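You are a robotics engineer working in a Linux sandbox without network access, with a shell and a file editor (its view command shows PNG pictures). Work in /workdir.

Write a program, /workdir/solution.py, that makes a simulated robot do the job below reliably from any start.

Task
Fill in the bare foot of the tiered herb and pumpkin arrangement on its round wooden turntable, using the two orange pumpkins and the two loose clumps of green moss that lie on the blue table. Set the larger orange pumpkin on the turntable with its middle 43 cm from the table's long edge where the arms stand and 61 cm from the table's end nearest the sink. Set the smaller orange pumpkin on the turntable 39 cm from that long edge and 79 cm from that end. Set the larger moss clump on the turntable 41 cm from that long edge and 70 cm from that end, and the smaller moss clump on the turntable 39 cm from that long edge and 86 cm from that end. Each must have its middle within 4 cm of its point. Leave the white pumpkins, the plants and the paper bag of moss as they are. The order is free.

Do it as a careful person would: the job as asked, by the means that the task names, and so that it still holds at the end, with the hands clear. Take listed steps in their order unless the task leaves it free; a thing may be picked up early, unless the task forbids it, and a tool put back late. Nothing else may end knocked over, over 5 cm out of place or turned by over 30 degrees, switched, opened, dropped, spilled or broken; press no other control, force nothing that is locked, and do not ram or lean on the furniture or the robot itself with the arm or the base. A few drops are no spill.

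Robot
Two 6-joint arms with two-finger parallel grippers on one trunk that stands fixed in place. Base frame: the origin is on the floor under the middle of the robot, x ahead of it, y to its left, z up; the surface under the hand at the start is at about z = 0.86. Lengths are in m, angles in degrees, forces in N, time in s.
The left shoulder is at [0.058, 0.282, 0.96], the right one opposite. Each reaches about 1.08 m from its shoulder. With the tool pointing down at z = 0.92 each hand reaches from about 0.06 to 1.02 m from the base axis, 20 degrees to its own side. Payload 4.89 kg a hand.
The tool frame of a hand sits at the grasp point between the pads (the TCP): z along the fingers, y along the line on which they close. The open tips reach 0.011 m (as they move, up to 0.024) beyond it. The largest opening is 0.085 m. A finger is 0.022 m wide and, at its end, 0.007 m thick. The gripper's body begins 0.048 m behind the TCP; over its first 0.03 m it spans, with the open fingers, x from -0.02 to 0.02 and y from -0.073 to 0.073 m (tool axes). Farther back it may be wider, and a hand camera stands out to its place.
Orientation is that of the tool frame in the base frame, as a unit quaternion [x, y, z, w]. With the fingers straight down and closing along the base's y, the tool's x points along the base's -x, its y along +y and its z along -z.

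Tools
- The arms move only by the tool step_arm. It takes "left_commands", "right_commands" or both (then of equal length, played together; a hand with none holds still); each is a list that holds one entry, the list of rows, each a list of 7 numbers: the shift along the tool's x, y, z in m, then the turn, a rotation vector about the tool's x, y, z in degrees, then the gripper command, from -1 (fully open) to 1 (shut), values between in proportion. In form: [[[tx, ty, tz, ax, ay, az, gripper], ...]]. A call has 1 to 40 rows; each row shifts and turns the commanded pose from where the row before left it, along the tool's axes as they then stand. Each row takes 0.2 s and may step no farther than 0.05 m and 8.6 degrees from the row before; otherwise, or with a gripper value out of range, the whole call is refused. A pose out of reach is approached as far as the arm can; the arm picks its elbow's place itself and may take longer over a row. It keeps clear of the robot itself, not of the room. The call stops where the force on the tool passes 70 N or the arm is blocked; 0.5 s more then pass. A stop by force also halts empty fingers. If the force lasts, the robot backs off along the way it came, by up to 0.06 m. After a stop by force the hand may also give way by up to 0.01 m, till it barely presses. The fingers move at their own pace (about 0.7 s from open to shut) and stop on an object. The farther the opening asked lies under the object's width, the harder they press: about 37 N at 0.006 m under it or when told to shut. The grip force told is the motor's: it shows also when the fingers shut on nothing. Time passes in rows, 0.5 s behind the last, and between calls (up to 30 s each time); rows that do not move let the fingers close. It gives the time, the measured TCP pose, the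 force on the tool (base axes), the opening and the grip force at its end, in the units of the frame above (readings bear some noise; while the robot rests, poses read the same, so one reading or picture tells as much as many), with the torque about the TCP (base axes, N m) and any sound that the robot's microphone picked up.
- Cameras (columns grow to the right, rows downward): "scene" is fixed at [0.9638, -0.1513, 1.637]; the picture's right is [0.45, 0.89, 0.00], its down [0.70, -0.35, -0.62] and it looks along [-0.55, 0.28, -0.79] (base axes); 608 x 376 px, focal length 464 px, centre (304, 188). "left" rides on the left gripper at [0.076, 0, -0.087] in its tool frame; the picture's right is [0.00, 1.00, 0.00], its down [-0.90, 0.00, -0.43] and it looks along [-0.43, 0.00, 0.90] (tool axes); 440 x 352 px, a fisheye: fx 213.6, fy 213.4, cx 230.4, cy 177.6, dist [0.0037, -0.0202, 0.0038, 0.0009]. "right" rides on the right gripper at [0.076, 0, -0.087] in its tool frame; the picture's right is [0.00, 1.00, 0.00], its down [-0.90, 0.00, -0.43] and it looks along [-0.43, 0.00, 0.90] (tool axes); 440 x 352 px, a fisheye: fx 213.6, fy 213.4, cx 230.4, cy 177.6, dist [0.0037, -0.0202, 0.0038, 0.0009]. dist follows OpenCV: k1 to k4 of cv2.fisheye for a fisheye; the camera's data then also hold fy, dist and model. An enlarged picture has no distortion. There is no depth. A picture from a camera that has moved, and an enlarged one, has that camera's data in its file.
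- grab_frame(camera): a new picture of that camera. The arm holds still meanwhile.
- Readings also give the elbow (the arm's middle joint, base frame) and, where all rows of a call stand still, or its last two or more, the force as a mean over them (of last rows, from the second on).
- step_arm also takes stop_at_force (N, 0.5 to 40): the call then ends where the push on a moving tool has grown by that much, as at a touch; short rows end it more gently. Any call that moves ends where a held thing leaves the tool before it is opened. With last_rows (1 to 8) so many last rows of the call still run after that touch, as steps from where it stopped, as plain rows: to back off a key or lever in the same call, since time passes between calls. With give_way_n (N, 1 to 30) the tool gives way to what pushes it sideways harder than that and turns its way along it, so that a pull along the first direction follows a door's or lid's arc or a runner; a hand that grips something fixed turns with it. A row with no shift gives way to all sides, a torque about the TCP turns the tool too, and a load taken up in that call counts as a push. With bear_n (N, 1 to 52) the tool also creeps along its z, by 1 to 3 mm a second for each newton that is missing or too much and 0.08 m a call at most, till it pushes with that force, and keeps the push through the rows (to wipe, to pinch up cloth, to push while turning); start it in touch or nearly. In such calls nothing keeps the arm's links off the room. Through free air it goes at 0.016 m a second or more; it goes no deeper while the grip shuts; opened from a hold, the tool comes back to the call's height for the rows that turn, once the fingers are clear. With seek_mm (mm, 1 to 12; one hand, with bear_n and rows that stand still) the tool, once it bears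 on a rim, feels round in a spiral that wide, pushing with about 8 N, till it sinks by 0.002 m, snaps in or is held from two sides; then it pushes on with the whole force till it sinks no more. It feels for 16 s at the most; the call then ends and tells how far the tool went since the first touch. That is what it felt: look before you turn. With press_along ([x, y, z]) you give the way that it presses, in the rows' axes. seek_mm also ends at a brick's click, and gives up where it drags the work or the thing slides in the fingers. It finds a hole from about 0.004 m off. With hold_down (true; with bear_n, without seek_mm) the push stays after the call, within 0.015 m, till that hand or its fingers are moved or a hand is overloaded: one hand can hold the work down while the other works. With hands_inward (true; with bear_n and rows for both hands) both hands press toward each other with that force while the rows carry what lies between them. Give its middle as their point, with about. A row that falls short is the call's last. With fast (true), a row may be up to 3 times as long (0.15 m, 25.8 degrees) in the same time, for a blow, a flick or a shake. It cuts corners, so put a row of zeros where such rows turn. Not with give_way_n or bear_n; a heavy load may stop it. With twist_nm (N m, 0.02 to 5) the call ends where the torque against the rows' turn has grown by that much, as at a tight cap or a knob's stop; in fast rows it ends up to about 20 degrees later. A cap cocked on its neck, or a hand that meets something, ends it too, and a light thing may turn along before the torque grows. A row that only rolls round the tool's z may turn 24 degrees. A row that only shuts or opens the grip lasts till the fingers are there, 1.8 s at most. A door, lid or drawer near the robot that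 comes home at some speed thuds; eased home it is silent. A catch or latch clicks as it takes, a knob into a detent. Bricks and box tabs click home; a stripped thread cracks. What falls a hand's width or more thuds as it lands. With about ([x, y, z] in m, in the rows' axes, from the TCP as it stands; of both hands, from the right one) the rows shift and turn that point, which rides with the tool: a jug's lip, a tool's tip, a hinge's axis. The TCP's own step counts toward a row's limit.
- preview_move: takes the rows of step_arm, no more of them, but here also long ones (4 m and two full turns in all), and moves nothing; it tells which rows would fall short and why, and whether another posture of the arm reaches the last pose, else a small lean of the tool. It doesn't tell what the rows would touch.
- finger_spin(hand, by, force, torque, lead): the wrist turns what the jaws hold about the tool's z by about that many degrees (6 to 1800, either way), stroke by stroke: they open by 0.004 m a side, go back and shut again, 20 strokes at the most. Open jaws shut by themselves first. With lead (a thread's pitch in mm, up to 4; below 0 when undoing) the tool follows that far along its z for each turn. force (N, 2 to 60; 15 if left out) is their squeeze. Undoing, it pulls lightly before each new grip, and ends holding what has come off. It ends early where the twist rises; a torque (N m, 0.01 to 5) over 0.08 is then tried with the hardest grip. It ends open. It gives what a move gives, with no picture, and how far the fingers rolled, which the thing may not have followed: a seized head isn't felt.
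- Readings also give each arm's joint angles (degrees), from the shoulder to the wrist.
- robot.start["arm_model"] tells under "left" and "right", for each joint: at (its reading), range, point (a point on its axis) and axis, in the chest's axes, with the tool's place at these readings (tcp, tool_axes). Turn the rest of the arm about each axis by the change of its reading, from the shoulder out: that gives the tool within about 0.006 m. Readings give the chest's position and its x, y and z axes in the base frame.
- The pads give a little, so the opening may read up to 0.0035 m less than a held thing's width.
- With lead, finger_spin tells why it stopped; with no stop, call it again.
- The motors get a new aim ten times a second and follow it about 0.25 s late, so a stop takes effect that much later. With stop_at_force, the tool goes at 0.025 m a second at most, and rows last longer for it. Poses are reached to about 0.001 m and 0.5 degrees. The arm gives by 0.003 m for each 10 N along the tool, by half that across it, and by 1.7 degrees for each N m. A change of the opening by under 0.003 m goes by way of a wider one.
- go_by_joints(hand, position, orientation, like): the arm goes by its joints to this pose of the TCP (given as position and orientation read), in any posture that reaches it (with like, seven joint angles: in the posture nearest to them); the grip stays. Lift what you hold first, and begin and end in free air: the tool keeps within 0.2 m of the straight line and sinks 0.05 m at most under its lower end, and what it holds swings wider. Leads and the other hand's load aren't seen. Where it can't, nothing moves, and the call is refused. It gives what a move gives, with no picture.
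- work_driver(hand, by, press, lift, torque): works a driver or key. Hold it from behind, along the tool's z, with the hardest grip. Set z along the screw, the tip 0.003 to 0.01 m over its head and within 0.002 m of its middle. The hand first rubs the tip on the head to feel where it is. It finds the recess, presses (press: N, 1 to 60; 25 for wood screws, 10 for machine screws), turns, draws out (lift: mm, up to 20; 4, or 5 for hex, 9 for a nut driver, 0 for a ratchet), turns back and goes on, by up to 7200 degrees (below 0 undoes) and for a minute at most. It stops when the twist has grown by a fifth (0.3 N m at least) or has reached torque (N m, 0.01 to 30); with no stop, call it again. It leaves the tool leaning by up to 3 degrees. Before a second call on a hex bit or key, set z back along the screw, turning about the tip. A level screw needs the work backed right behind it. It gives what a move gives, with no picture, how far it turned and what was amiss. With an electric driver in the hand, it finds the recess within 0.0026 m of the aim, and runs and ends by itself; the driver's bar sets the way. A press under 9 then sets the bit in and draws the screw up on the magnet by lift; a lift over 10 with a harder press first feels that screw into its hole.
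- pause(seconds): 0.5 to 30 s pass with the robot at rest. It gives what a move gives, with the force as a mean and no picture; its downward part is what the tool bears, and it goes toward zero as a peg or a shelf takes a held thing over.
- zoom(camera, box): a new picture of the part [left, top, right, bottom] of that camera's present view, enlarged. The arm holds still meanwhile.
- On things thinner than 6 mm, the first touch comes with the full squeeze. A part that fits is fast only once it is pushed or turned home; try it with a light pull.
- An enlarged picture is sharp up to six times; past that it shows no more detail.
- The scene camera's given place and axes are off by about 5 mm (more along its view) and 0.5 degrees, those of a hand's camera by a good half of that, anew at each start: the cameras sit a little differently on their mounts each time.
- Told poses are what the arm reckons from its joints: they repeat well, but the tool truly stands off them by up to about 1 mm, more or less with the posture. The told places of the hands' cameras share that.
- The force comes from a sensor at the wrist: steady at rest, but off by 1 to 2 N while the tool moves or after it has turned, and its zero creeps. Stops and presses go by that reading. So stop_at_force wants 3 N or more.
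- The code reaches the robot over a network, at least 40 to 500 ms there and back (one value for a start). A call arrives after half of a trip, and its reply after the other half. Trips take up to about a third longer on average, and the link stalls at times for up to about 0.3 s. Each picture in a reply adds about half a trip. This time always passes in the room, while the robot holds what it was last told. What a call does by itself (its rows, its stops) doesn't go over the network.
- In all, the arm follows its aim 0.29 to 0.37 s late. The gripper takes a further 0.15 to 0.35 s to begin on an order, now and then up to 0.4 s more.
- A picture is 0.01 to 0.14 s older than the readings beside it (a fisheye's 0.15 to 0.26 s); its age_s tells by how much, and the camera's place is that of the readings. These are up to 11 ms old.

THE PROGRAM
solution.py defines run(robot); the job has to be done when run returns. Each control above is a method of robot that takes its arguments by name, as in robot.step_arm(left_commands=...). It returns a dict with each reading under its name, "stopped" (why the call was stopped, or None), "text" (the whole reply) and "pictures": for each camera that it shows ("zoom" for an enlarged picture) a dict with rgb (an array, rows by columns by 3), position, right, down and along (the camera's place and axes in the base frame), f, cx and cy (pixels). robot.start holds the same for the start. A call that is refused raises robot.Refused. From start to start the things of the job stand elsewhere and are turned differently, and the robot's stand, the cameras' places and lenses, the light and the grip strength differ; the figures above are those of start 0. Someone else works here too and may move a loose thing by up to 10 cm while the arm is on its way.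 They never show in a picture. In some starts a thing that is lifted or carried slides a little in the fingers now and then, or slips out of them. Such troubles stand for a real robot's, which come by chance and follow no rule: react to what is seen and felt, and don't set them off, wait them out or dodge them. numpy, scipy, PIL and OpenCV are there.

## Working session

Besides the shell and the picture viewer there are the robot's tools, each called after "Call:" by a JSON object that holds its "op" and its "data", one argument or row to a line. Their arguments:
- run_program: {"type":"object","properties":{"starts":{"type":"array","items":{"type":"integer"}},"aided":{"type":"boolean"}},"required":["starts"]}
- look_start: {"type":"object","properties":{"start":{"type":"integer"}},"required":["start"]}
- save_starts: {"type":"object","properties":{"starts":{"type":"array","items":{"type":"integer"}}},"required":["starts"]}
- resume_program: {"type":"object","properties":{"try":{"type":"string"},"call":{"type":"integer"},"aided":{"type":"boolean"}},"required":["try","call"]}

Start 0 reads:
time_s: 0.0
left_position: [0.486, 0.2796, 1.1533]
left_orientation: [0.0, 1.0, 0.0, 0.0]
left_wrist_force: [0.0, 0.0, 0.0]
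left_ft_torque: [0.0, 0.0, 0.0]
left_width: 0.0853
left_grasp_force: 0.1
left_joint angles: [0.9, -8.6, 0.0, 96.4, 87.8, 90.0, 0.8]
left_elbow: [-0.0041, 0.4138, 1.3799]
right_position: [0.5381, -0.1555, 1.1755]
right_orientation: [0.0, 1.0, 0.0, 0.0]
right_wrist_force: [0.0, 0.0, 0.0]
right_ft_torque: [0.0, 0.0, 0.0]
right_width: 0.0853
right_grasp_force: 0.0
right_joint angles: [14.7, 5.3, 0.0, 79.7, 85.0, 90.0, 14.7]
right_elbow: [0.0959, -0.4029, 1.3829]
chest position: [0.0001, 0.0001, 0.9599]
chest axes: [[1.0, -0.0002, 0.0], [0.0002, 1.0, 0.0], [0.0, 0.0, 1.0]]
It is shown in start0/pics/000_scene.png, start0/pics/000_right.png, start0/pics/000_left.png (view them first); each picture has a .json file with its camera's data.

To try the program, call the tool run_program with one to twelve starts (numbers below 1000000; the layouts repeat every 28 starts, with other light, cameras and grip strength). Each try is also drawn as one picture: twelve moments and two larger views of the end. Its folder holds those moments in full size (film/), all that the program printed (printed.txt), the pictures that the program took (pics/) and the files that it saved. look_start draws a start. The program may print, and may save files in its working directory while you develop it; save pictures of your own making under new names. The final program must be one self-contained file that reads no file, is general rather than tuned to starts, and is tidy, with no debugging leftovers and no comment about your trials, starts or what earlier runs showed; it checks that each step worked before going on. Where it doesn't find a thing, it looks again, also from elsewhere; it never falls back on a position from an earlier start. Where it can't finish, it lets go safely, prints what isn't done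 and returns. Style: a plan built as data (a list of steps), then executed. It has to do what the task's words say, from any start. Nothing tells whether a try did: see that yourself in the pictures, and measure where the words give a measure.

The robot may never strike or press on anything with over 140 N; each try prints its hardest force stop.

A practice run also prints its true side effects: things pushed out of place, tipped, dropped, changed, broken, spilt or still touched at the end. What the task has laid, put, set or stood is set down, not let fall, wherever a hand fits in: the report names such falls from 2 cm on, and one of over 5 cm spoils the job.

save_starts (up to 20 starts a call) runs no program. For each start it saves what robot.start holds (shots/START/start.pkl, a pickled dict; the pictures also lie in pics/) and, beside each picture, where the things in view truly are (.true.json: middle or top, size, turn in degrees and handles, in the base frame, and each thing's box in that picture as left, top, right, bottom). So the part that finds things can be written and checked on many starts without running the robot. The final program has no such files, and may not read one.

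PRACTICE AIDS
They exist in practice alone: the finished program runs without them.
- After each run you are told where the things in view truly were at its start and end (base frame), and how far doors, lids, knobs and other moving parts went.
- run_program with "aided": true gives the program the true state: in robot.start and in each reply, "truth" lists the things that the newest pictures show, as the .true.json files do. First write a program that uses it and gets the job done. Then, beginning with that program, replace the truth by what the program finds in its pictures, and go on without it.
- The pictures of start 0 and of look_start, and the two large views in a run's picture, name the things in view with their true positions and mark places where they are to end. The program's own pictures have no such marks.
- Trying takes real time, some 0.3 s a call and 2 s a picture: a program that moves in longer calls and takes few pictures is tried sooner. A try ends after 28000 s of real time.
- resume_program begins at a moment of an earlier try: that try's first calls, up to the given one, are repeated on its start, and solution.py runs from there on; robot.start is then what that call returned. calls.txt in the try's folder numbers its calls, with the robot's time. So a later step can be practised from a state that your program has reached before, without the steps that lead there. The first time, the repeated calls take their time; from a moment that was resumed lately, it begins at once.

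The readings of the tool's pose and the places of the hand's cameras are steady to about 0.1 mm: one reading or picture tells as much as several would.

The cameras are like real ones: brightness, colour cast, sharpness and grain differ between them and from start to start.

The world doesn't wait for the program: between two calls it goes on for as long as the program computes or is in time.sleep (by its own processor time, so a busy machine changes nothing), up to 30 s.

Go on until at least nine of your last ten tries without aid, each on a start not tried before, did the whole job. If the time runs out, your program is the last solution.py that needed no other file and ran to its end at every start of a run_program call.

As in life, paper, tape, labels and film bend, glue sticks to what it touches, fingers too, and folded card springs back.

```bash
cd /workdir; ls -laR . | head -50; cat start0/pics/*.json; nproc; python3 -c "import cv2, scipy, numpy, sys; print(cv2.__version__, scipy.__version__, numpy.__version__, sys.version)"; pip list 2>/dev/null
```

```text
.:
total 16
drwxr-xr-x  4 agent agent 4096 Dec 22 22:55 .
drwxr-xr-x 22 root  root  4096 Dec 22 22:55 ..
drwxr-xr-x  2 agent agent 4096 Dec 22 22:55 pics
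drwxr-xr-x  3 agent agent 4096 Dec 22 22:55 start0

./pics:
total 8
drwxr-xr-x 2 agent agent 4096 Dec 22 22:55 .
drwxr-xr-x 4 agent agent 4096 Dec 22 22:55 ..

./start0:
total 12
drwxr-xr-x 3 agent agent 4096 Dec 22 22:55 .
drwxr-xr-x 4 agent agent 4096 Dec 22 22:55 ..
drwxr-xr-x 2 agent agent 4096 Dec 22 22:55 pics

./start0/pics:
total 912
drwxr-xr-x 2 agent agent   4096 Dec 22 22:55 .
drwxr-xr-x 3 agent agent   4096 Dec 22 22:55 ..
-rw-r--r-- 1 agent agent    267 Jan  1  1970 000_left.json
-rw-r--r-- 1 agent agent 236323 Jan  1  1970 000_left.png
-rw-r--r-- 1 agent agent    274 Jan  1  1970 000_right.json
-rw-r--r-- 1 agent agent 230788 Jan  1  1970 000_right.png
-rw-r--r-- 1 agent agent    196 Jan  1  1970 000_scene.json
-rw-r--r-- 1 agent agent 439304 Jan  1  1970 000_scene.png
{"position": [0.4099, 0.28, 1.2402], "right": [-0.0001, 1.0, -0.0002], "down": [0.9028, 0.0002, 0.43], "along": [0.43, -0.0001, -0.9028], "f": 213.6, "cx": 230.4, "cy": 177.6, "fy": 213.4, "dist": [0.0037, -0.0202, 0.0038, 0.0009], "model": "fisheye", "age_s": 0.188}{"position": [0.4613, -0.1561, 1.2629], "right": [-0.0003, 1.0, -0.0003], "down": [0.9026, 0.0004, 0.4305], "along": [0.4305, -0.0002, -0.9026], "f": 213.6, "cx": 230.4, "cy": 177.6, "fy": 213.4, "dist": [0.0037, -0.0202, 0.0038, 0.0009], "model": "fisheye", "age_s": 0.213}{"position": [0.9638, -0.1513, 1.637], "right": [0.4509, 0.8926, 0.0], "down": [0.7008, -0.354, -0.6193], "along": [-0.5528, 0.2793, -0.7851], "f": 464.1, "cx": 304.0, "cy": 188.0, "age_s": 0.096}2
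4.12.0 1.16.1 2.3.5 3.13.15 (main, Aug  5 2026, 12:25:43) [GCC 15.3.0]
```

View /workdir/start0/pics/000_scene.png

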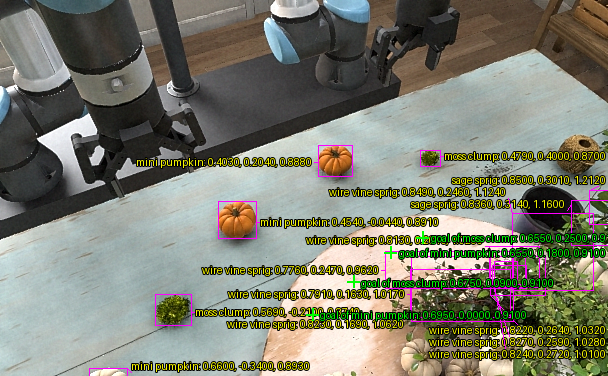

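View /workdir/start0/pics/000_right.png

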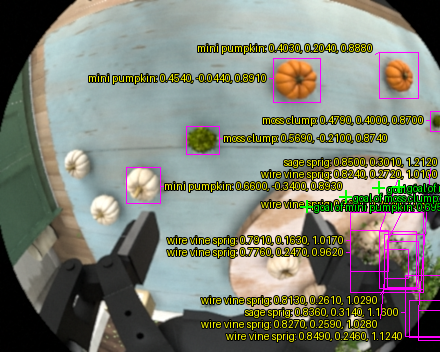

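View /workdir/start0/pics/000_left.png

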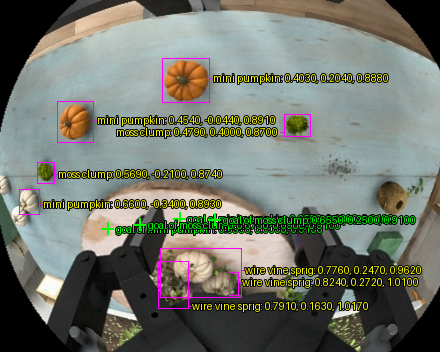

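Call:
{"op": "save_starts", "data": {
  "starts": [0,1,2,3,4,5,6,7,8,9,10,11,12,13,14,15,16,17,18,19]
}}

```text
shots/0: start.pkl, pics/000_scene.true.json, pics/000_right.true.json, pics/000_left.true.json
shots/1: start.pkl, pics/000_scene.true.json, pics/000_right.true.json, pics/000_left.true.json
shots/2: start.pkl, pics/000_scene.true.json, pics/000_right.true.json, pics/000_left.true.json
shots/3: start.pkl, pics/000_scene.true.json, pics/000_right.true.json, pics/000_left.true.json
shots/4: start.pkl, pics/000_scene.true.json, pics/000_right.true.json, pics/000_left.true.json
shots/5: start.pkl, pics/000_scene.true.json, pics/000_right.true.json, pics/000_left.true.json
shots/6: start.pkl, pics/000_scene.true.json, pics/000_right.true.json, pics/000_left.true.json
shots/7: start.pkl, pics/000_scene.true.json, pics/000_right.true.json, pics/000_left.true.json
shots/8: start.pkl, pics/000_scene.true.json, pics/000_right.true.json, pics/000_left.true.json
shots/9: start.pkl, pics/000_scene.true.json, pics/000_right.true.json, pics/000_left.true.json
shots/10: start.pkl, pics/000_scene.true.json, pics/000_right.true.json, pics/000_left.true.json
shots/11: start.pkl, pics/000_scene.true.json, pics/000_right.true.json, pics/000_left.true.json
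shots/12: start.pkl, pics/000_scene.true.json, pics/000_right.true.json, pics/000_left.true.json
shots/13: start.pkl, pics/000_scene.true.json, pics/000_right.true.json, pics/000_left.true.json
shots/14: start.pkl, pics/000_scene.true.json, pics/000_right.true.json, pics/000_left.true.json
shots/15: start.pkl, pics/000_scene.true.json, pics/000_right.true.json, pics/000_left.true.json
shots/16: start.pkl, pics/000_scene.true.json, pics/000_right.true.json, pics/000_left.true.json
shots/17: start.pkl, pics/000_scene.true.json, pics/000_right.true.json, pics/000_left.true.json
shots/18: start.pkl, pics/000_scene.true.json, pics/000_right.true.json, pics/000_left.true.json
shots/19: start.pkl, pics/000_scene.true.json, pics/000_right.true.json, pics/000_left.true.json
```

Call:
{"op": "look_start", "data": {
  "start": 1
}}

```text
time_s: 0.0
left_position: [0.6051, 0.3297, 1.103]
left_orientation: [-0.001, 1.0, -0.001, 0.001]
left_wrist_force: [0.0, 0.0, 0.0]
left_ft_torque: [0.0, 0.0, 0.0]
left_width: 0.0853
left_grasp_force: 0.1
left_joint angles: [-4.7, 6.1, 0.0, 89.4, 95.6, 89.9, -4.6]
left_elbow: [0.1061, 0.417, 1.383]
right_position: [0.5412, -0.1479, 1.1624]
right_orientation: [0.0, 1.0, 0.0, 0.001]
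right_wrist_force: [0.0, 0.0, 0.0]
right_ft_torque: [0.0, 0.0, 0.0]
right_width: 0.0853
right_grasp_force: 0.0
right_joint angles: [15.5, 6.0, 0.0, 80.8, 86.9, 90.0, 15.5]
right_elbow: [0.101, -0.4011, 1.3828]
chest position: [0.0001, -0.0002, 0.9598]
chest axes: [[1.0, 0.0, 0.0], [0.0, 1.0, 0.0], [0.0, 0.0, 1.0]]
pictures: runs/002_start1/pics/000_scene.png, runs/002_start1/pics/000_right.png, runs/002_start1/pics/000_left.png
```

```bash
cd /workdir; ls shots/0 shots/0/pics; cat shots/0/pics/000_scene.true.json; echo; python3 -c "
import pickle
s=pickle.load(open('shots/0/start.pkl','rb'))
for k,v in s.items():
    if k=='pictures':
        for c,p in v.items(): print(c,{a:(b if a!='rgb' else b.shape) for a,b in p.items()})
    else: print(k,repr(v))
"
```

```text
shots/0:
pics
start.pkl

shots/0/pics:
000_left.json
000_left.png
000_left.true.json
000_right.json
000_right.png
000_right.true.json
000_scene.json
000_scene.png
000_scene.true.json
{"time_s": 0.0, "things": [{"name": "mini pumpkin", "centre": [0.454, -0.044, 0.891], "size": [0.071, 0.072, 0.062], "yaw": 176.0, "tilt": 0, "foot_top_z": [0.86, 0.922], "box": [218, 201, 256, 238]}, {"name": "turntable front", "top": [0.675, 0.12, 0.91], "size": [0.26, 0.12], "yaw": -90.0}, {"name": "mini pumpkin", "centre": [0.403, 0.204, 0.888], "size": [0.072, 0.072, 0.057], "yaw": -115.0, "tilt": 0, "foot_top_z": [0.86, 0.917], "box": [318, 145, 352, 176]}, {"name": "moss clump", "centre": [0.569, -0.21, 0.874], "corners": [[0.592, -0.207, 0.871], [0.569, -0.182, 0.876], [0.548, -0.213, 0.876], [0.568, -0.234, 0.873]], "top_z": 0.888, "box": [155, 294, 191, 325]}, {"name": "moss clump", "centre": [0.479, 0.4, 0.87], "corners": [[0.494, 0.399, 0.872], [0.476, 0.419, 0.863], [0.465, 0.401, 0.875], [0.48, 0.382, 0.866]], "top_z":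 0.882, "box": [420, 150, 440, 166]}, {"name": "wire vine sprig", "centre": [0.776, 0.247, 0.962], "moves": "turns", "axis": [-0.1, 1.0, 0.0], "pivot": [0.87, 0.247, 1.032], "now": 0.0, "shut_open": [0.0, 80.0], "box": [385, 251, 525, 288]}, {"name": "wire vine sprig", "centre": [0.813, 0.261, 1.029], "moves": "turns", "axis": [-0.06, 1.0, 0.0], "pivot": [0.876, 0.255, 1.033], "now": 0.0, "shut_open": [0.0, 80.0], "box": [489, 246, 539, 287]}, {"name": "sage sprig", "centre": [0.836, 0.314, 1.16], "moves": "turns", "axis": [-0.2, 0.98, 0.0], "pivot": [0.934, 0.318, 1.146], "now": -0.1, "shut_open": [0.0, 80.0], "box": [571, 200, 608, 245]}, {"name": "wire vine sprig", "centre": [0.791, 0.163, 1.017], "moves": "turns", "axis": [-0.2, 0.98, 0.0], "pivot": [0.883, 0.195, 1.032], "now": 0.0, "shut_open": [0.0, 80.0], "box": [411, 256, 513, 321]}, {"name": "wire vine sprig", "centre": [0.822, 0.264, 1.032], "moves": "turns", "axis": [-0.01, 1.0, 0.0], "pivot": [0.889, 0.256, 1.035], "now": 0.0, "shut_open": [0.0, 80.0], "box": [490, 256, 545, 295]}, {"name": "wire vine sprig", "centre": [0.827, 0.259, 1.028], "moves": "turns", "axis": [0.09, 1.0, 0.0], "pivot": [0.87, 0.249, 1.032], "now": -0.0, "shut_open": [0.0, 80.0], "box": [492, 265, 526, 284]}, {"name": "mini pumpkin", "centre": [0.66, -0.34, 0.893], "size": [0.069, 0.074, 0.066], "yaw": -27.0, "tilt": 0, "foot_top_z": [0.86, 0.926], "box": [89, 368, 127, 376]}, {"name": "wire vine sprig", "centre": [0.849, 0.246, 1.124], "moves": "turns", "axis": [0.7, 0.71, 0.0], "pivot": [0.871, 0.237, 1.032], "now": 0.0, "shut_open": [0.0, 80.0], "box": [512, 213, 593, 290]}, {"name": "wire vine sprig", "centre": [0.823, 0.169, 1.062], "moves": "turns", "axis": [-0.75, 0.66, 0.0], "pivot": [0.877, 0.204, 1.032], "now": 0.0, "shut_open":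 [0.0, 80.0], "box": [410, 269, 510, 317]}, {"name": "wire vine sprig", "centre": [0.824, 0.272, 1.01], "moves": "turns", "axis": [0.53, 0.85, 0.0], "pivot": [0.87, 0.253, 1.032], "now": 0.0, "shut_open": [0.0, 80.0], "box": [494, 261, 517, 285]}, {"name": "sage sprig", "centre": [0.85, 0.301, 1.212], "moves": "turns", "axis": [-0.01, 1.0, 0.0], "pivot": [0.941, 0.308, 1.146], "now": -0.1, "shut_open": [0.0, 80.0], "box": [589, 190, 608, 224]}]}
stopped None
text 'time_s: 0.0\nleft_position: [0.486, 0.2796, 1.1533]\nleft_orientation: [0.0, 1.0, 0.0, 0.0]\nleft_wrist_force: [0.0, 0.0, 0.0]\nleft_ft_torque: [0.0, 0.0, 0.0]\nleft_width: 0.0853\nleft_grasp_force: 0.1\nleft_joint angles: [0.9, -8.6, 0.0, 96.4, 87.8, 90.0, 0.8]\nleft_elbow: [-0.0041, 0.4138, 1.3799]\nright_position: [0.5381, -0.1555, 1.1755]\nright_orientation: [0.0, 1.0, 0.0, 0.0]\nright_wrist_force: [0.0, 0.0, 0.0]\nright_ft_torque: [0.0, 0.0, 0.0]\nright_width: 0.0853\nright_grasp_force: 0.0\nright_joint angles: [14.7, 5.3, 0.0, 79.7, 85.0, 90.0, 14.7]\nright_elbow: [0.0959, -0.4029, 1.3829]\nchest position: [0.0001, 0.0001, 0.9599]\nchest axes: [[1.0, -0.0002, 0.0], [0.0002, 1.0, 0.0], [0.0, 0.0, 1.0]]'
time_s 0.0
left_position [0.486, 0.2796, 1.1533]
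left_orientation [0.0, 1.0, 0.0, 0.0]
left_wrist_force [0.0, 0.0, 0.0]
left_ft_torque [0.0, 0.0, 0.0]
left_width 0.0853
left_grasp_force 0.1
left_joint angles [0.9, -8.6, 0.0, 96.4, 87.8, 90.0, 0.8]
left_elbow [-0.0041, 0.4138, 1.3799]
right_position [0.5381, -0.1555, 1.1755]
right_orientation [0.0, 1.0, 0.0, 0.0]
right_wrist_force [0.0, 0.0, 0.0]
right_ft_torque [0.0, 0.0, 0.0]
right_width 0.0853
right_grasp_force 0.0
right_joint angles [14.7, 5.3, 0.0, 79.7, 85.0, 90.0, 14.7]
right_elbow [0.0959, -0.4029, 1.3829]
chest position [0.0001, 0.0001, 0.9599]
chest axes [[1.0, -0.0002, 0.0], [0.0002, 1.0, 0.0], [0.0, 0.0, 1.0]]
scene {'position': array([ 0.9638, -0.1513,  1.637 ]), 'right': array([0.4509, 0.8926, 0.    ]), 'down': array([ 0.7008, -0.354 , -0.6193]), 'along': array([-0.5528,  0.2793, -0.7851]), 'f': 464.1, 'cx': 304.0, 'cy': 188.0, 'age_s': 0.096, 'rgb': (376, 608, 3)}
right {'position': array([ 0.4613, -0.1561,  1.2629]), 'right': array([-3.e-04,  1.e+00, -3.e-04]), 'down': array([9.026e-01, 4.000e-04, 4.305e-01]), 'along': array([ 4.305e-01, -2.000e-04, -9.026e-01]), 'f': 213.6, 'cx': 230.4, 'cy': 177.6, 'fy': 213.4, 'dist': array([ 0.0037, -0.0202,  0.0038,  0.0009]), 'model': 'fisheye', 'age_s': 0.213, 'rgb': (352, 440, 3)}
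left {'position': array([0.4099, 0.28  , 1.2402]), 'right': array([-1.e-04,  1.e+00, -2.e-04]), 'down': array([9.028e-01, 2.000e-04, 4.300e-01]), 'along': array([ 4.300e-01, -1.000e-04, -9.028e-01]), 'f': 213.6, 'cx': 230.4, 'cy': 177.6, 'fy': 213.4, 'dist': array([ 0.0037, -0.0202,  0.0038,  0.0009]), 'model': 'fisheye', 'age_s': 0.188, 'rgb': (352, 440, 3)}
arm_model {'left': {'at': [0.85, -8.63, 0.0, 96.38, 87.76, 90.01, 0.85], 'range': [[-170.0, 170.0], [-95.0, 112.0], [0.0, 0.0], [2.0, 164.0], [-66.0, 273.0], [-170.0, 170.0], [-175.0, 175.0]], 'point': [[0.06, 0.42, 0.0], [0.0579, 0.282, 0.0], [0.0579, 0.282, 0.0], [-0.0039, 0.4139, 0.4202], [0.3878, 0.4081, 0.4355], [0.3859, 0.2811, 0.4355], [0.4859, 0.2797, 0.3355]], 'axis': [[0.0, 0.0, -1.0], [0.0149, 0.9999, 0.0], [0.0, 0.0, 0.0], [0.0149, 0.9999, 0.0], [-0.0149, -0.9999, 0.0], [0.9999, -0.0149, 0.0], [0.0, -0.0001, 1.0]], 'slides': [False, False, False, False, False, False, False], 'tcp': [0.4859, 0.2797, 0.1935], 'tool_axes': [[-1.0, 0.0001, 0.0], [0.0001, 1.0, 0.0001], [0.0, 0.0001, -1.0]]}, 'right': {'at': [14.73, 5.29, 0.0, 79.69, 85.02, 89.99, 14.72], 'range': [[-170.0, 170.0], [-95.0, 112.0], [0.0, 0.0], [2.0, 164.0], [-66.0, 273.0], [-170.0, 170.0], [-175.0, 175.0]], 'point': [[0.06, -0.42, 0.0], [0.0249, -0.2865, 0.0], [0.0249, -0.2865, 0.0], [0.0961, -0.4033, 0.4232], [0.4738, -0.304, 0.4575], [0.4415, -0.1812, 0.4575], [0.5383, -0.1557, 0.3576]], 'axis': [[0.0, 0.0, 1.0], [-0.2543, 0.9671, 0.0], [0.0, 0.0, 0.0], [-0.2543, 0.9671, 0.0], [0.2543, -0.9671, 0.0], [-0.9671, -0.2543, -0.0007], [0.0006, 0.0004, -1.0]], 'slides': [False, False, False, False, False, False, False], 'tcp': [0.5383, -0.1556, 0.2155], 'tool_axes': [[-1.0, -0.0001, -0.0006], [-0.0001, 1.0, 0.0004], [0.0006, 0.0004, -1.0]]}}
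```

Call:
{"op": "save_starts", "data": {
  "starts": [20,21,22,23,24,25,26,27,28,29,30,31,32,33,34,35,36,37,38,39]
}}

```text
shots/20: start.pkl, pics/000_scene.true.json, pics/000_right.true.json, pics/000_left.true.json
shots/21: start.pkl, pics/000_scene.true.json, pics/000_right.true.json, pics/000_left.true.json
shots/22: start.pkl, pics/000_scene.true.json, pics/000_right.true.json, pics/000_left.true.json
shots/23: start.pkl, pics/000_scene.true.json, pics/000_right.true.json, pics/000_left.true.json
shots/24: start.pkl, pics/000_scene.true.json, pics/000_right.true.json, pics/000_left.true.json
shots/25: start.pkl, pics/000_scene.true.json, pics/000_right.true.json, pics/000_left.true.json
shots/26: start.pkl, pics/000_scene.true.json, pics/000_right.true.json, pics/000_left.true.json
shots/27: start.pkl, pics/000_scene.true.json, pics/000_right.true.json, pics/000_left.true.json
shots/28: start.pkl, pics/000_scene.true.json, pics/000_right.true.json, pics/000_left.true.json
shots/29: start.pkl, pics/000_scene.true.json, pics/000_right.true.json, pics/000_left.true.json
shots/30: start.pkl, pics/000_scene.true.json, pics/000_right.true.json, pics/000_left.true.json
shots/31: start.pkl, pics/000_scene.true.json, pics/000_right.true.json, pics/000_left.true.json
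shots/32: start.pkl, pics/000_scene.true.json, pics/000_right.true.json, pics/000_left.true.json
shots/33: start.pkl, pics/000_scene.true.json, pics/000_right.true.json, pics/000_left.true.json
shots/34: start.pkl, pics/000_scene.true.json, pics/000_right.true.json, pics/000_left.true.json
shots/35: start.pkl, pics/000_scene.true.json, pics/000_right.true.json, pics/000_left.true.json
shots/36: start.pkl, pics/000_scene.true.json, pics/000_right.true.json, pics/000_left.true.json
shots/37: start.pkl, pics/000_scene.true.json, pics/000_right.true.json, pics/000_left.true.json
shots/38: start.pkl, pics/000_scene.true.json, pics/000_right.true.json, pics/000_left.true.json
shots/39: start.pkl, pics/000_scene.true.json, pics/000_right.true.json, pics/000_left.true.json
```

View /workdir/runs/002_start1/pics/000_scene.png

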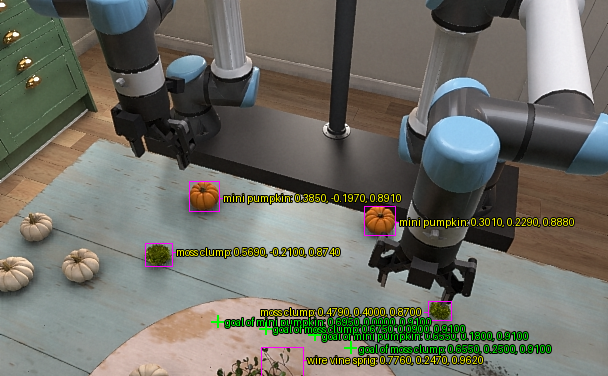

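```bash
cd /workdir; cat > tab.py <<'E'
import json,pickle,glob,numpy as np
from PIL import Image, ImageDraw
for s in range(40):
    st=pickle.load(open(f'shots/{s}/start.pkl','rb'))
    things={}
    for c in ['scene','left','right']:
        for t in json.load(open(f'shots/{s}/pics/000_{c}.true.json'))['things']:
            if 'sprig' in t['name']: continue
            things[(t['name'],tuple(t.get('centre',t.get('top'))))]=t
    print(s,'L',st['left_position'],'R',st['right_position'],'cam',st['pictures']['scene']['position'],st['pictures']['scene']['f'],st['pictures']['scene']['rgb'].shape)
    for k,t in sorted(things.items()):
        print('    ',k,t.get('size'),t.get('yaw'),t.get('top_z'))
for c in ['scene','left','right']:
  for part in range(2):
    ims=[pickle.load(open(f'shots/{s}/start.pkl','rb'))['pictures'][c]['rgb'] for s in range(part*16,part*16+16)]
    h=max(i.shape[0] for i in ims);w=max(i.shape[1] for i in ims)
    S=Image.new('RGB',(w*4,h*4))
    for i,m in enumerate(ims):
        S.paste(Image.fromarray(m),((i%4)*w,(i//4)*h)); ImageDraw.Draw(S).text(((i%4)*w+5,(i//4)*h+5),str(i+part*16),fill='red')
    S.save(f'sheet_{c}{part}.png')
E
python3 tab.py
```

```text
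0 L [0.486, 0.2796, 1.1533] R [0.5381, -0.1555, 1.1755] cam [ 0.9638 -0.1513  1.637 ] 464.1 (376, 608, 3)
     ('mini pumpkin', (0.403, 0.204, 0.888)) [0.072, 0.072, 0.057] -115.0 None
     ('mini pumpkin', (0.454, -0.044, 0.891)) [0.071, 0.072, 0.062] 176.0 None
     ('mini pumpkin', (0.66, -0.34, 0.893)) [0.069, 0.074, 0.066] -27.0 None
     ('moss clump', (0.479, 0.4, 0.87)) None None 0.882
     ('moss clump', (0.569, -0.21, 0.874)) None None 0.888
     ('turntable front', (0.675, 0.12, 0.91)) [0.26, 0.12] -90.0 None
1 L [0.6051, 0.3297, 1.103] R [0.5412, -0.1479, 1.1624] cam [1.0178 0.2982 1.6961] 451.5 (376, 608, 3)
     ('mini pumpkin', (0.301, 0.229, 0.888)) [0.072, 0.072, 0.057] -7.0 None
     ('mini pumpkin', (0.385, -0.197, 0.891)) [0.071, 0.072, 0.062] 85.0 None
     ('moss clump', (0.479, 0.4, 0.87)) None None 0.882
     ('moss clump', (0.569, -0.21, 0.874)) None None 0.888
     ('turntable front', (0.675, 0.12, 0.91)) [0.26, 0.12] -90.0 None
2 L [0.4797, 0.2896, 1.1545] R [0.5446, -0.1332, 1.14] cam [ 0.7435 -0.2829  1.6961] 433.6 (376, 608, 3)
     ('mini pumpkin', (0.53, 0.241, 0.888)) [0.072, 0.072, 0.057] 8.0 None
     ('mini pumpkin', (0.588, 0.001, 0.891)) [0.071, 0.072, 0.062] -90.0 None
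     ('mini pumpkin', (0.71, -0.29, 0.893)) [0.069, 0.074, 0.066] -27.0 None
     ('mini pumpkin', (0.829, 0.246, 0.942)) [0.089, 0.085, 0.064] -82.0 None
     ('moss clump', (0.529, 0.45, 0.87)) None None 0.882
     ('moss clump', (0.619, -0.16, 0.874)) None None 0.888
     ('turntable front', (0.725, 0.17, 0.91)) [0.26, 0.12] -90.0 None
3 L [0.5715, 0.5086, 1.1441] R [0.473, -0.0335, 1.1406] cam [ 0.9686 -0.356   1.5241] 455.3 (376, 608, 3)
     ('ball of twine', (0.68, 0.72, 0.895)) [0.074, 0.074, 0.071] -90.0 None
     ('mini pumpkin', (0.416, 0.219, 0.888)) [0.072, 0.072, 0.057] -147.0 None
     ('mini pumpkin', (0.563, 0.001, 0.891)) [0.071, 0.072, 0.062] -90.0 None
     ('moss clump', (0.529, 0.45, 0.87)) None None 0.882
     ('moss clump', (0.619, -0.16, 0.874)) None None 0.888
     ('nursery pot', (0.783, 0.517, 0.906)) [0.111, 0.111, 0.092] -178.0 None
     ('turntable front', (0.725, 0.17, 0.91)) [0.26, 0.12] -90.0 None
4 L [0.5756, 0.3503, 1.1473] R [0.5403, -0.1493, 1.1148] cam [ 0.7984 -0.3616  1.6625] 413.6 (376, 608, 3)
     ('mini pumpkin', (0.424, 0.177, 0.888)) [0.072, 0.072, 0.057] -59.0 None
     ('mini pumpkin', (0.619, -0.049, 0.891)) [0.071, 0.072, 0.062] -90.0 None
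     ('moss clump', (0.529, 0.4, 0.87)) None None 0.882
     ('moss clump', (0.619, -0.21, 0.874)) None None 0.888
     ('nursery pot', (0.783, 0.467, 0.906)) [0.111, 0.111, 0.092] -178.0 None
     ('turntable front', (0.725, 0.12, 0.91)) [0.26, 0.12] -90.0 None
5 L [0.5312, 0.4232, 1.1849] R [0.4678, -0.0784, 1.1343] cam [0.9142 0.0129 1.7011] 415.4 (376, 608, 3)
     ('mini pumpkin', (0.307, 0.281, 0.888)) [0.072, 0.072, 0.057] -11.0 None
     ('mini pumpkin', (0.403, 0.07, 0.891)) [0.071, 0.072, 0.062] -95.0 None
     ('moss clump', (0.479, 0.45, 0.87)) None None 0.882
     ('moss clump', (0.569, -0.16, 0.874)) None None 0.888
     ('turntable front', (0.675, 0.17, 0.91)) [0.26, 0.12] -90.0 None
6 L [0.5858, 0.3784, 1.1665] R [0.5452, -0.1295, 1.098] cam [0.9645 0.2375 1.6433] 476.0 (376, 608, 3)
     ('mini pumpkin', (0.288, 0.166, 0.888)) [0.072, 0.072, 0.057] 86.0 None
     ('mini pumpkin', (0.46, -0.014, 0.891)) [0.071, 0.072, 0.062] -2.0 None
     ('moss clump', (0.429, 0.4, 0.87)) None None 0.882
     ('moss clump', (0.519, -0.21, 0.874)) None None 0.888
     ('turntable front', (0.625, 0.12, 0.91)) [0.26, 0.12] -90.0 None
7 L [0.5317, 0.5975, 1.1567] R [0.3869, -0.0295, 1.181] cam [ 0.657  -0.2285  1.7181] 482.5 (376, 608, 3)
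     ('ball of twine', (0.58, 0.77, 0.895)) [0.074, 0.074, 0.071] -90.0 None
     ('mini pumpkin', (0.434, 0.324, 0.888)) [0.072, 0.072, 0.057] -38.0 None
     ('mini pumpkin', (0.508, 0.051, 0.891)) [0.071, 0.072, 0.062] -90.0 None
     ('moss clump', (0.429, 0.5, 0.87)) None None 0.882
     ('moss clump', (0.519, -0.11, 0.874)) None None 0.888
     ('nursery pot', (0.683, 0.567, 0.906)) [0.111, 0.111, 0.092] -178.0 None
     ('turntable front', (0.625, 0.22, 0.91)) [0.26, 0.12] -90.0 None
8 L [0.4424, 0.3447, 1.2055] R [0.5507, -0.1058, 1.1158] cam [0.7421 0.5986 1.683 ] 385.2 (376, 608, 3)
     ('marjoram cutting', (0.842, 0.058, 0.913)) [0.022, 0.069, 0.006] -90.0 None
     ('mini pumpkin', (0.31, 0.251, 0.888)) [0.072, 0.072, 0.057] -90.0 None
     ('mini pumpkin', (0.34, 0.001, 0.891)) [0.071, 0.072, 0.062] -90.0 None
     ('mini pumpkin', (0.66, -0.29, 0.893)) [0.069, 0.074, 0.066] -27.0 None
     ('mini pumpkin', (0.84, 0.017, 0.941)) [0.075, 0.075, 0.063] -90.0 None
     ('moss clump', (0.479, 0.45, 0.87)) None None 0.882
     ('moss clump', (0.569, -0.16, 0.874)) None None 0.888
     ('turntable front', (0.675, 0.17, 0.91)) [0.26, 0.12] -90.0 None
9 L [0.5523, 0.4667, 1.1503] R [0.472, -0.043, 1.1212] cam [ 1.0041 -0.1166  1.5784] 516.5 (376, 608, 3)
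     ('mini pumpkin', (0.461, 0.223, 0.888)) [0.072, 0.072, 0.057] -107.0 None
     ('mini pumpkin', (0.481, 0.001, 0.891)) [0.071, 0.072, 0.062] -90.0 None
     ('moss clump', (0.429, 0.45, 0.87)) None None 0.882
     ('moss clump', (0.519, -0.16, 0.874)) None None 0.888
     ('nursery pot', (0.683, 0.517, 0.906)) [0.111, 0.111, 0.092] -178.0 None
     ('turntable front', (0.625, 0.17, 0.91)) [0.26, 0.12] -90.0 None
10 L [0.5665, 0.4543, 1.1162] R [0.5515, -0.0948, 1.1055] cam [0.9404 0.526  1.6365] 454.7 (376, 608, 3)
     ('mini pumpkin', (0.28, 0.258, 0.888)) [0.072, 0.072, 0.057] 41.0 None
     ('mini pumpkin', (0.312, -0.11, 0.891)) [0.071, 0.072, 0.062] 85.0 None
     ('moss clump', (0.429, 0.45, 0.87)) None None 0.882
     ('moss clump', (0.519, -0.16, 0.874)) None None 0.888
     ('nursery pot', (0.683, 0.517, 0.906)) [0.111, 0.111, 0.092] -178.0 None
     ('turntable front', (0.625, 0.17, 0.91)) [0.26, 0.12] -90.0 None
11 L [0.4496, 0.4087, 1.1187] R [0.4731, -0.0301, 1.1696] cam [ 1.0099 -0.3111  1.4759] 516.5 (376, 608, 3)
     ('mini pumpkin', (0.352, 0.293, 0.888)) [0.072, 0.072, 0.057] 31.0 None
     ('mini pumpkin', (0.477, -0.01, 0.891)) [0.071, 0.072, 0.062] -94.0 None
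     ('mini pumpkin', (0.66, -0.24, 0.893)) [0.069, 0.074, 0.066] -27.0 None
     ('mini pumpkin', (0.78, 0.296, 0.942)) [0.089, 0.085, 0.064] -82.0 None
     ('moss clump', (0.479, 0.5, 0.87)) None None 0.882
     ('moss clump', (0.569, -0.11, 0.874)) None None 0.888
     ('nursery pot', (0.733, 0.567, 0.906)) [0.111, 0.111, 0.092] -178.0 None
     ('turntable front', (0.675, 0.22, 0.91)) [0.26, 0.12] -90.0 None
12 L [0.4843, 0.4473, 1.1441] R [0.473, -0.0333, 1.1451] cam [1.0392 0.2147 1.6273] 428.0 (376, 608, 3)
     ('mini pumpkin', (0.379, 0.263, 0.888)) [0.072, 0.072, 0.057] -159.0 None
     ('mini pumpkin', (0.411, -0.016, 0.891)) [0.071, 0.072, 0.062] -87.0 None
     ('moss clump', (0.479, 0.45, 0.87)) None None 0.882
     ('moss clump', (0.569, -0.16, 0.874)) None None 0.888
     ('nursery pot', (0.733, 0.517, 0.906)) [0.111, 0.111, 0.092] -178.0 None
     ('turntable front', (0.675, 0.17, 0.91)) [0.26, 0.12] -90.0 None
13 L [0.4703, 0.3051, 1.1702] R [0.4697, -0.0699, 1.1615] cam [ 0.8894 -0.4076  1.48  ] 461.5 (376, 608, 3)
     ('mini pumpkin', (0.337, 0.238, 0.888)) [0.072, 0.072, 0.057] -11.0 None
     ('mini pumpkin', (0.518, -0.006, 0.891)) [0.071, 0.072, 0.062] -92.0 None
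     ('moss clump', (0.479, 0.45, 0.87)) None None 0.882
     ('moss clump', (0.569, -0.16, 0.874)) None None 0.888
     ('turntable front', (0.675, 0.17, 0.91)) [0.26, 0.12] -90.0 None
14 L [0.5959, 0.5041, 1.1467] R [0.5462, -0.1236, 1.1064] cam [ 1.1289 -0.0177  1.5803] 467.2 (376, 608, 3)
     ('ball of twine', (0.68, 0.72, 0.895)) [0.074, 0.074, 0.071] -90.0 None
     ('mini pumpkin', (0.487, 0.225, 0.888)) [0.072, 0.072, 0.057] 170.0 None
     ('mini pumpkin', (0.503, 0.001, 0.891)) [0.071, 0.072, 0.062] -90.0 None
     ('mini pumpkin', (0.71, -0.29, 0.893)) [0.069, 0.074, 0.066] -27.0 None
     ('moss clump', (0.529, 0.45, 0.87)) None None 0.882
     ('moss clump', (0.619, -0.16, 0.874)) None None 0.888
     ('nursery pot', (0.783, 0.517, 0.906)) [0.111, 0.111, 0.092] -178.0 None
     ('turntable front', (0.725, 0.17, 0.91)) [0.26, 0.12] -90.0 None
15 L [0.4683, 0.3083, 1.1653] R [0.4707, -0.0571, 1.1842] cam [ 0.9529 -0.2099  1.6104] 462.9 (376, 608, 3)
     ('mini pumpkin', (0.349, 0.192, 0.888)) [0.072, 0.072, 0.057] -129.0 None
     ('mini pumpkin', (0.416, -0.054, 0.891)) [0.071, 0.072, 0.062] -1.0 None
     ('moss clump', (0.479, 0.4, 0.87)) None None 0.882
     ('moss clump', (0.569, -0.21, 0.874)) None None 0.888
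     ('turntable front', (0.675, 0.12, 0.91)) [0.26, 0.12] -90.0 None
16 L [0.6212, 0.468, 1.1325] R [0.3862, -0.0352, 1.1817] cam [ 0.7658 -0.3948  1.5653] 457.4 (376, 608, 3)
     ('mini pumpkin', (0.449, 0.231, 0.888)) [0.072, 0.072, 0.057] -48.0 None
     ('mini pumpkin', (0.537, 0.001, 0.891)) [0.071, 0.072, 0.062] -90.0 None
     ('moss clump', (0.429, 0.45, 0.87)) None None 0.882
     ('moss clump', (0.519, -0.16, 0.874)) None None 0.888
     ('turntable front', (0.625, 0.17, 0.91)) [0.26, 0.12] -90.0 None
17 L [0.4622, 0.4065, 1.204] R [0.4637, -0.1012, 1.1882] cam [ 1.0871 -0.0125  1.5294] 437.9 (376, 608, 3)
     ('mini pumpkin', (0.345, 0.218, 0.888)) [0.072, 0.072, 0.057] -32.0 None
     ('mini pumpkin', (0.41, 0.035, 0.891)) [0.071, 0.072, 0.062] -90.0 None
     ('mini pumpkin', (0.66, -0.29, 0.893)) [0.069, 0.074, 0.066] -27.0 None
     ('moss clump', (0.479, 0.45, 0.87)) None None 0.882
     ('moss clump', (0.569, -0.16, 0.874)) None None 0.888
     ('turntable front', (0.675, 0.17, 0.91)) [0.26, 0.12] -90.0 None
18 L [0.6609, 0.3944, 1.1133] R [0.4558, -0.131, 1.2041] cam [ 1.1013 -0.0899  1.5643] 516.5 (376, 608, 3)
     ('mini pumpkin', (0.26, 0.226, 0.888)) [0.072, 0.072, 0.057] -107.0 None
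     ('mini pumpkin', (0.397, -0.185, 0.891)) [0.071, 0.072, 0.062] 176.0 None
     ('moss clump', (0.429, 0.4, 0.87)) None None 0.882
     ('moss clump', (0.519, -0.21, 0.874)) None None 0.888
     ('turntable front', (0.625, 0.12, 0.91)) [0.26, 0.12] -90.0 None
19 L [0.4633, 0.4231, 1.1133] R [0.4743, -0.0238, 1.1093] cam [0.9841 0.0175 1.6728] 516.5 (376, 608, 3)
     ('mini pumpkin', (0.393, 0.275, 0.888)) [0.072, 0.072, 0.057] -42.0 None
     ('mini pumpkin', (0.512, 0.001, 0.891)) [0.071, 0.072, 0.062] -90.0 None
     ('mini pumpkin', (0.66, -0.29, 0.893)) [0.069, 0.074, 0.066] -27.0 None
     ('moss clump', (0.479, 0.45, 0.87)) None None 0.882
     ('moss clump', (0.569, -0.16, 0.874)) None None 0.888
     ('nursery pot', (0.733, 0.517, 0.906)) [0.111, 0.111, 0.092] -178.0 None
     ('turntable front', (0.675, 0.17, 0.91)) [0.26, 0.12] -90.0 None
20 L [0.5243, 0.3296, 1.2017] R [0.5489, -0.1135, 1.123] cam [0.9398 0.3772 1.7417] 462.2 (376, 608, 3)
     ('mini pumpkin', (0.379, 0.251, 0.888)) [0.072, 0.072, 0.057] 12.0 None
     ('mini pumpkin', (0.489, -0.123, 0.891)) [0.071, 0.072, 0.062] -177.0 None
     ('mini pumpkin', (0.66, -0.29, 0.893)) [0.069, 0.074, 0.066] -27.0 None
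     ('moss clump', (0.479, 0.45, 0.87)) None None 0.882
     ('moss clump', (0.569, -0.16, 0.874)) None None 0.888
     ('turntable front', (0.675, 0.17, 0.91)) [0.26, 0.12] -90.0 None
21 L [0.4729, 0.3932, 1.1227] R [0.5557, -0.0712, 1.1001] cam [0.988  0.1049 1.6875] 447.5 (376, 608, 3)
     ('marjoram cutting', (0.842, 0.057, 0.913)) [0.022, 0.069, 0.006] -90.0 None
     ('mini pumpkin', (0.322, 0.253, 0.888)) [0.072, 0.072, 0.057] -135.0 None
     ('mini pumpkin', (0.472, -0.034, 0.891)) [0.071, 0.072, 0.062] -3.0 None
     ('mini pumpkin', (0.66, -0.29, 0.893)) [0.069, 0.074, 0.066] -27.0 None
     ('mini pumpkin', (0.84, 0.016, 0.941)) [0.075, 0.075, 0.063] -90.0 None
     ('moss clump', (0.479, 0.45, 0.87)) None None 0.882
     ('moss clump', (0.569, -0.16, 0.874)) None None 0.888
     ('nursery pot', (0.733, 0.517, 0.906)) [0.111, 0.111, 0.092] -178.0 None
     ('turntable front', (0.675, 0.17, 0.91)) [0.26, 0.12] -90.0 None
22 L [0.4834, 0.4887, 1.1839] R [0.3855, -0.0441, 1.1845] cam [1.0582 0.0373 1.7014] 516.5 (376, 608, 3)
     ('mini pumpkin', (0.39, 0.331, 0.888)) [0.072, 0.072, 0.057] -85.0 None
     ('mini pumpkin', (0.484, -0.087, 0.891)) [0.071, 0.072, 0.062] -86.0 None
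     ('moss clump', (0.479, 0.5, 0.87)) None None 0.882
     ('moss clump', (0.569, -0.11, 0.874)) None None 0.888
     ('nursery pot', (0.733, 0.567, 0.906)) [0.111, 0.111, 0.092] -178.0 None
     ('turntable front', (0.675, 0.22, 0.91)) [0.26, 0.12] -90.0 None
23 L [0.5938, 0.4686, 1.1846] R [0.4725, -0.0487, 1.1532] cam [0.9392 0.068  1.7229] 400.3 (376, 608, 3)
     ('mini pumpkin', (0.384, 0.311, 0.888)) [0.072, 0.072, 0.057] -22.0 None
     ('mini pumpkin', (0.406, 0.086, 0.891)) [0.071, 0.072, 0.062] -89.0 None
     ('moss clump', (0.529, 0.5, 0.87)) None None 0.882
     ('moss clump', (0.619, -0.11, 0.874)) None None 0.888
     ('turntable front', (0.725, 0.22, 0.91)) [0.26, 0.12] -90.0 None
24 L [0.5211, 0.35, 1.0985] R [0.5383, -0.1556, 1.1029] cam [ 1.0211 -0.4144  1.4491] 516.5 (376, 608, 3)
     ('mini pumpkin', (0.457, 0.209, 0.888)) [0.072, 0.072, 0.057] 54.0 None
     ('mini pumpkin', (0.503, -0.148, 0.891)) [0.071, 0.072, 0.062] 0.0 None
     ('mini pumpkin', (0.66, -0.34, 0.893)) [0.069, 0.074, 0.066] -27.0 None
     ('moss clump', (0.479, 0.4, 0.87)) None None 0.882
     ('moss clump', (0.569, -0.21, 0.874)) None None 0.888
     ('nursery pot', (0.733, 0.467, 0.906)) [0.111, 0.111, 0.092] -178.0 None
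     ('turntable front', (0.675, 0.12, 0.91)) [0.26, 0.12] -90.0 None
25 L [0.5355, 0.4266, 1.1239] R [0.387, -0.0302, 1.1925] cam [0.9718 0.3468 1.6667] 516.5 (376, 608, 3)
     ('mini pumpkin', (0.347, 0.291, 0.888)) [0.072, 0.072, 0.057] 78.0 None
     ('mini pumpkin', (0.528, 0.051, 0.891)) [0.071, 0.072, 0.062] -90.0 None
     ('moss clump', (0.429, 0.5, 0.87)) None None 0.882
     ('moss clump', (0.519, -0.11, 0.874)) None None 0.888
     ('turntable front', (0.625, 0.22, 0.91)) [0.26, 0.12] -90.0 None
26 L [0.545, 0.3393, 1.2061] R [0.553, -0.0886, 1.1033] cam [ 1.0831 -0.0623  1.5604] 515.1 (376, 608, 3)
     ('mini pumpkin', (0.306, 0.17, 0.888)) [0.072, 0.072, 0.057] -50.0 None
     ('mini pumpkin', (0.481, -0.019, 0.891)) [0.071, 0.072, 0.062] -90.0 None
     ('mini pumpkin', (0.84, -0.034, 0.941)) [0.075, 0.075, 0.063] -90.0 None
     ('moss clump', (0.479, 0.4, 0.87)) None None 0.882
     ('moss clump', (0.569, -0.21, 0.874)) None None 0.888
     ('turntable front', (0.675, 0.12, 0.91)) [0.26, 0.12] -90.0 None
27 L [0.4717, 0.4252, 1.1042] R [0.4738, -0.0261, 1.1522] cam [ 1.0234 -0.0697  1.5088] 485.1 (376, 608, 3)
     ('mini pumpkin', (0.315, 0.319, 0.888)) [0.072, 0.072, 0.057] -42.0 None
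     ('mini pumpkin', (0.369, 0.119, 0.891)) [0.071, 0.072, 0.062] 1.0 None
     ('mini pumpkin', (0.73, 0.296, 0.942)) [0.089, 0.085, 0.064] -82.0 None
     ('moss clump', (0.429, 0.5, 0.87)) None None 0.882
     ('moss clump', (0.519, -0.11, 0.874)) None None 0.888
     ('nursery pot', (0.683, 0.567, 0.906)) [0.111, 0.111, 0.092] -178.0 None
     ('turntable front', (0.625, 0.22, 0.91)) [0.26, 0.12] -90.0 None
28 L [0.591, 0.3246, 1.1326] R [0.4678, -0.0784, 1.1377] cam [ 1.2671 -0.3896  1.7338] 516.5 (376, 608, 3)
     ('mini pumpkin', (0.403, 0.204, 0.888)) [0.072, 0.072, 0.057] -115.0 None
     ('mini pumpkin', (0.454, -0.044, 0.891)) [0.071, 0.072, 0.062] 176.0 None
     ('moss clump', (0.479, 0.4, 0.87)) None None 0.882
     ('moss clump', (0.569, -0.21, 0.874)) None None 0.888
     ('turntable front', (0.675, 0.12, 0.91)) [0.26, 0.12] -90.0 None
29 L [0.4963, 0.3389, 1.1781] R [0.548, -0.1164, 1.116] cam [0.681  0.6415 1.7052] 387.8 (376, 608, 3)
     ('mini pumpkin', (0.301, 0.229, 0.888)) [0.072, 0.072, 0.057] -7.0 None
     ('mini pumpkin', (0.385, -0.197, 0.891)) [0.071, 0.072, 0.062] 85.0 None
     ('mini pumpkin', (0.66, -0.34, 0.893)) [0.069, 0.074, 0.066] -27.0 None
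     ('mini pumpkin', (0.84, -0.033, 0.941)) [0.075, 0.075, 0.063] -90.0 None
     ('moss clump', (0.479, 0.4, 0.87)) None None 0.882
     ('moss clump', (0.569, -0.21, 0.874)) None None 0.888
     ('turntable front', (0.675, 0.12, 0.91)) [0.26, 0.12] -90.0 None
30 L [0.5546, 0.4141, 1.1326] R [0.471, -0.0578, 1.1502] cam [ 0.9359 -0.2058  1.6599] 483.2 (376, 608, 3)
     ('mini pumpkin', (0.53, 0.241, 0.888)) [0.072, 0.072, 0.057] 8.0 None
     ('mini pumpkin', (0.588, 0.001, 0.891)) [0.071, 0.072, 0.062] -90.0 None
     ('moss clump', (0.529, 0.45, 0.87)) None None 0.882
     ('moss clump', (0.619, -0.16, 0.874)) None None 0.888
     ('nursery pot', (0.783, 0.517, 0.906)) [0.111, 0.111, 0.092] -178.0 None
     ('turntable front', (0.725, 0.17, 0.91)) [0.26, 0.12] -90.0 None
31 L [0.5381, 0.4028, 1.1312] R [0.4709, -0.0575, 1.1324] cam [ 1.1398 -0.2197  1.4505] 516.5 (376, 608, 3)
     ('mini pumpkin', (0.416, 0.219, 0.888)) [0.072, 0.072, 0.057] -147.0 None
     ('mini pumpkin', (0.563, 0.001, 0.891)) [0.071, 0.072, 0.062] -90.0 None
     ('moss clump', (0.529, 0.45, 0.87)) None None 0.882
     ('moss clump', (0.619, -0.16, 0.874)) None None 0.888
     ('nursery pot', (0.783, 0.517, 0.906)) [0.111, 0.111, 0.092] -178.0 None
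     ('turntable front', (0.725, 0.17, 0.91)) [0.26, 0.12] -90.0 None
32 L [0.604, 0.3912, 1.119] R [0.5297, -0.183, 1.1692] cam [ 1.0568 -0.1819  1.6197] 511.8 (376, 608, 3)
     ('mini pumpkin', (0.424, 0.177, 0.888)) [0.072, 0.072, 0.057] -58.0 None
     ('mini pumpkin', (0.619, -0.049, 0.891)) [0.071, 0.072, 0.062] -90.0 None
     ('moss clump', (0.529, 0.4, 0.87)) None None 0.882
     ('moss clump', (0.619, -0.21, 0.874)) None None 0.888
     ('nursery pot', (0.783, 0.467, 0.906)) [0.111, 0.111, 0.092] -178.0 None
     ('turntable front', (0.725, 0.12, 0.91)) [0.26, 0.12] -90.0 None
33 L [0.4968, 0.463, 1.1598] R [0.3879, -0.0143, 1.2034] cam [ 1.2172 -0.3069  1.8   ] 516.5 (376, 608, 3)
     ('mini pumpkin', (0.308, 0.281, 0.888)) [0.072, 0.072, 0.057] -12.0 None
     ('mini pumpkin', (0.403, 0.07, 0.891)) [0.071, 0.072, 0.062] -95.0 None
     ('moss clump', (0.479, 0.45, 0.87)) None None 0.882
     ('moss clump', (0.569, -0.16, 0.874)) None None 0.888
     ('nursery pot', (0.733, 0.517, 0.906)) [0.111, 0.111, 0.092] -178.0 None
     ('turntable front', (0.675, 0.17, 0.91)) [0.26, 0.12] -90.0 None
34 L [0.4295, 0.3599, 1.199] R [0.5485, -0.116, 1.1013] cam [ 0.9714 -0.1761  1.5908] 466.5 (376, 608, 3)
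     ('marjoram cutting', (0.792, 0.007, 0.913)) [0.022, 0.069, 0.006] -90.0 None
     ('mini pumpkin', (0.288, 0.166, 0.888)) [0.072, 0.072, 0.057] 86.0 None
     ('mini pumpkin', (0.46, -0.014, 0.891)) [0.071, 0.072, 0.062] -2.0 None
     ('mini pumpkin', (0.61, -0.34, 0.893)) [0.069, 0.074, 0.066] -27.0 None
     ('mini pumpkin', (0.79, -0.034, 0.941)) [0.075, 0.075, 0.063] -90.0 None
     ('moss clump', (0.429, 0.4, 0.87)) None None 0.882
     ('moss clump', (0.519, -0.21, 0.874)) None None 0.888
     ('turntable front', (0.625, 0.12, 0.91)) [0.26, 0.12] -90.0 None
35 L [0.5359, 0.4736, 1.1703] R [0.474, -0.022, 1.1179] cam [0.9931 0.1356 1.6572] 516.5 (376, 608, 3)
     ('mini pumpkin', (0.434, 0.324, 0.888)) [0.072, 0.072, 0.057] -38.0 None
     ('mini pumpkin', (0.508, 0.051, 0.891)) [0.071, 0.072, 0.062] -90.0 None
     ('moss clump', (0.429, 0.5, 0.87)) None None 0.882
     ('moss clump', (0.519, -0.11, 0.874)) None None 0.888
     ('turntable front', (0.625, 0.22, 0.91)) [0.26, 0.12] -90.0 None
36 L [0.4665, 0.4179, 1.145] R [0.4698, -0.0641, 1.18] cam [ 1.0454 -0.0645  1.5758] 462.7 (376, 608, 3)
     ('mini pumpkin', (0.31, 0.251, 0.888)) [0.072, 0.072, 0.057] -90.0 None
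     ('mini pumpkin', (0.34, 0.001, 0.891)) [0.071, 0.072, 0.062] -90.0 None
     ('moss clump', (0.479, 0.45, 0.87)) None None 0.882
     ('moss clump', (0.569, -0.16, 0.874)) None None 0.888
     ('nursery pot', (0.733, 0.517, 0.906)) [0.111, 0.111, 0.092] -178.0 None
     ('turntable front', (0.675, 0.17, 0.91)) [0.26, 0.12] -90.0 None
37 L [0.5206, 0.3507, 1.1579] R [0.473, -0.0406, 1.1753] cam [1.0095 0.1547 1.6281] 482.1 (376, 608, 3)
     ('mini pumpkin', (0.461, 0.223, 0.888)) [0.072, 0.072, 0.057] -107.0 None
     ('mini pumpkin', (0.481, 0.001, 0.891)) [0.071, 0.072, 0.062] -90.0 None
     ('moss clump', (0.429, 0.45, 0.87)) None None 0.882
     ('moss clump', (0.519, -0.16, 0.874)) None None 0.888
     ('turntable front', (0.625, 0.17, 0.91)) [0.26, 0.12] -90.0 None
38 L [0.5194, 0.3408, 1.17] R [0.3851, -0.0488, 1.1994] cam [ 0.9881 -0.012   1.6929] 446.1 (376, 608, 3)
     ('mini pumpkin', (0.28, 0.258, 0.888)) [0.072, 0.072, 0.057] 41.0 None
     ('mini pumpkin', (0.312, -0.11, 0.891)) [0.071, 0.072, 0.062] 85.0 None
     ('moss clump', (0.429, 0.45, 0.87)) None None 0.882
     ('moss clump', (0.519, -0.16, 0.874)) None None 0.888
     ('turntable front', (0.625, 0.17, 0.91)) [0.26, 0.12] -90.0 None
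39 L [0.5026, 0.3955, 1.1928] R [0.4702, -0.0639, 1.1293] cam [1.0512 0.444  1.6228] 502.9 (376, 608, 3)
     ('mini pumpkin', (0.352, 0.293, 0.888)) [0.072, 0.072, 0.057] 31.0 None
     ('mini pumpkin', (0.477, -0.01, 0.891)) [0.071, 0.072, 0.062] -94.0 None
     ('mini pumpkin', (0.66, -0.24, 0.893)) [0.069, 0.074, 0.066] -27.0 None
     ('moss clump', (0.479, 0.5, 0.87)) None None 0.882
     ('moss clump', (0.569, -0.11, 0.874)) None None 0.888
     ('turntable front', (0.675, 0.22, 0.91)) [0.26, 0.12] -90.0 None
```

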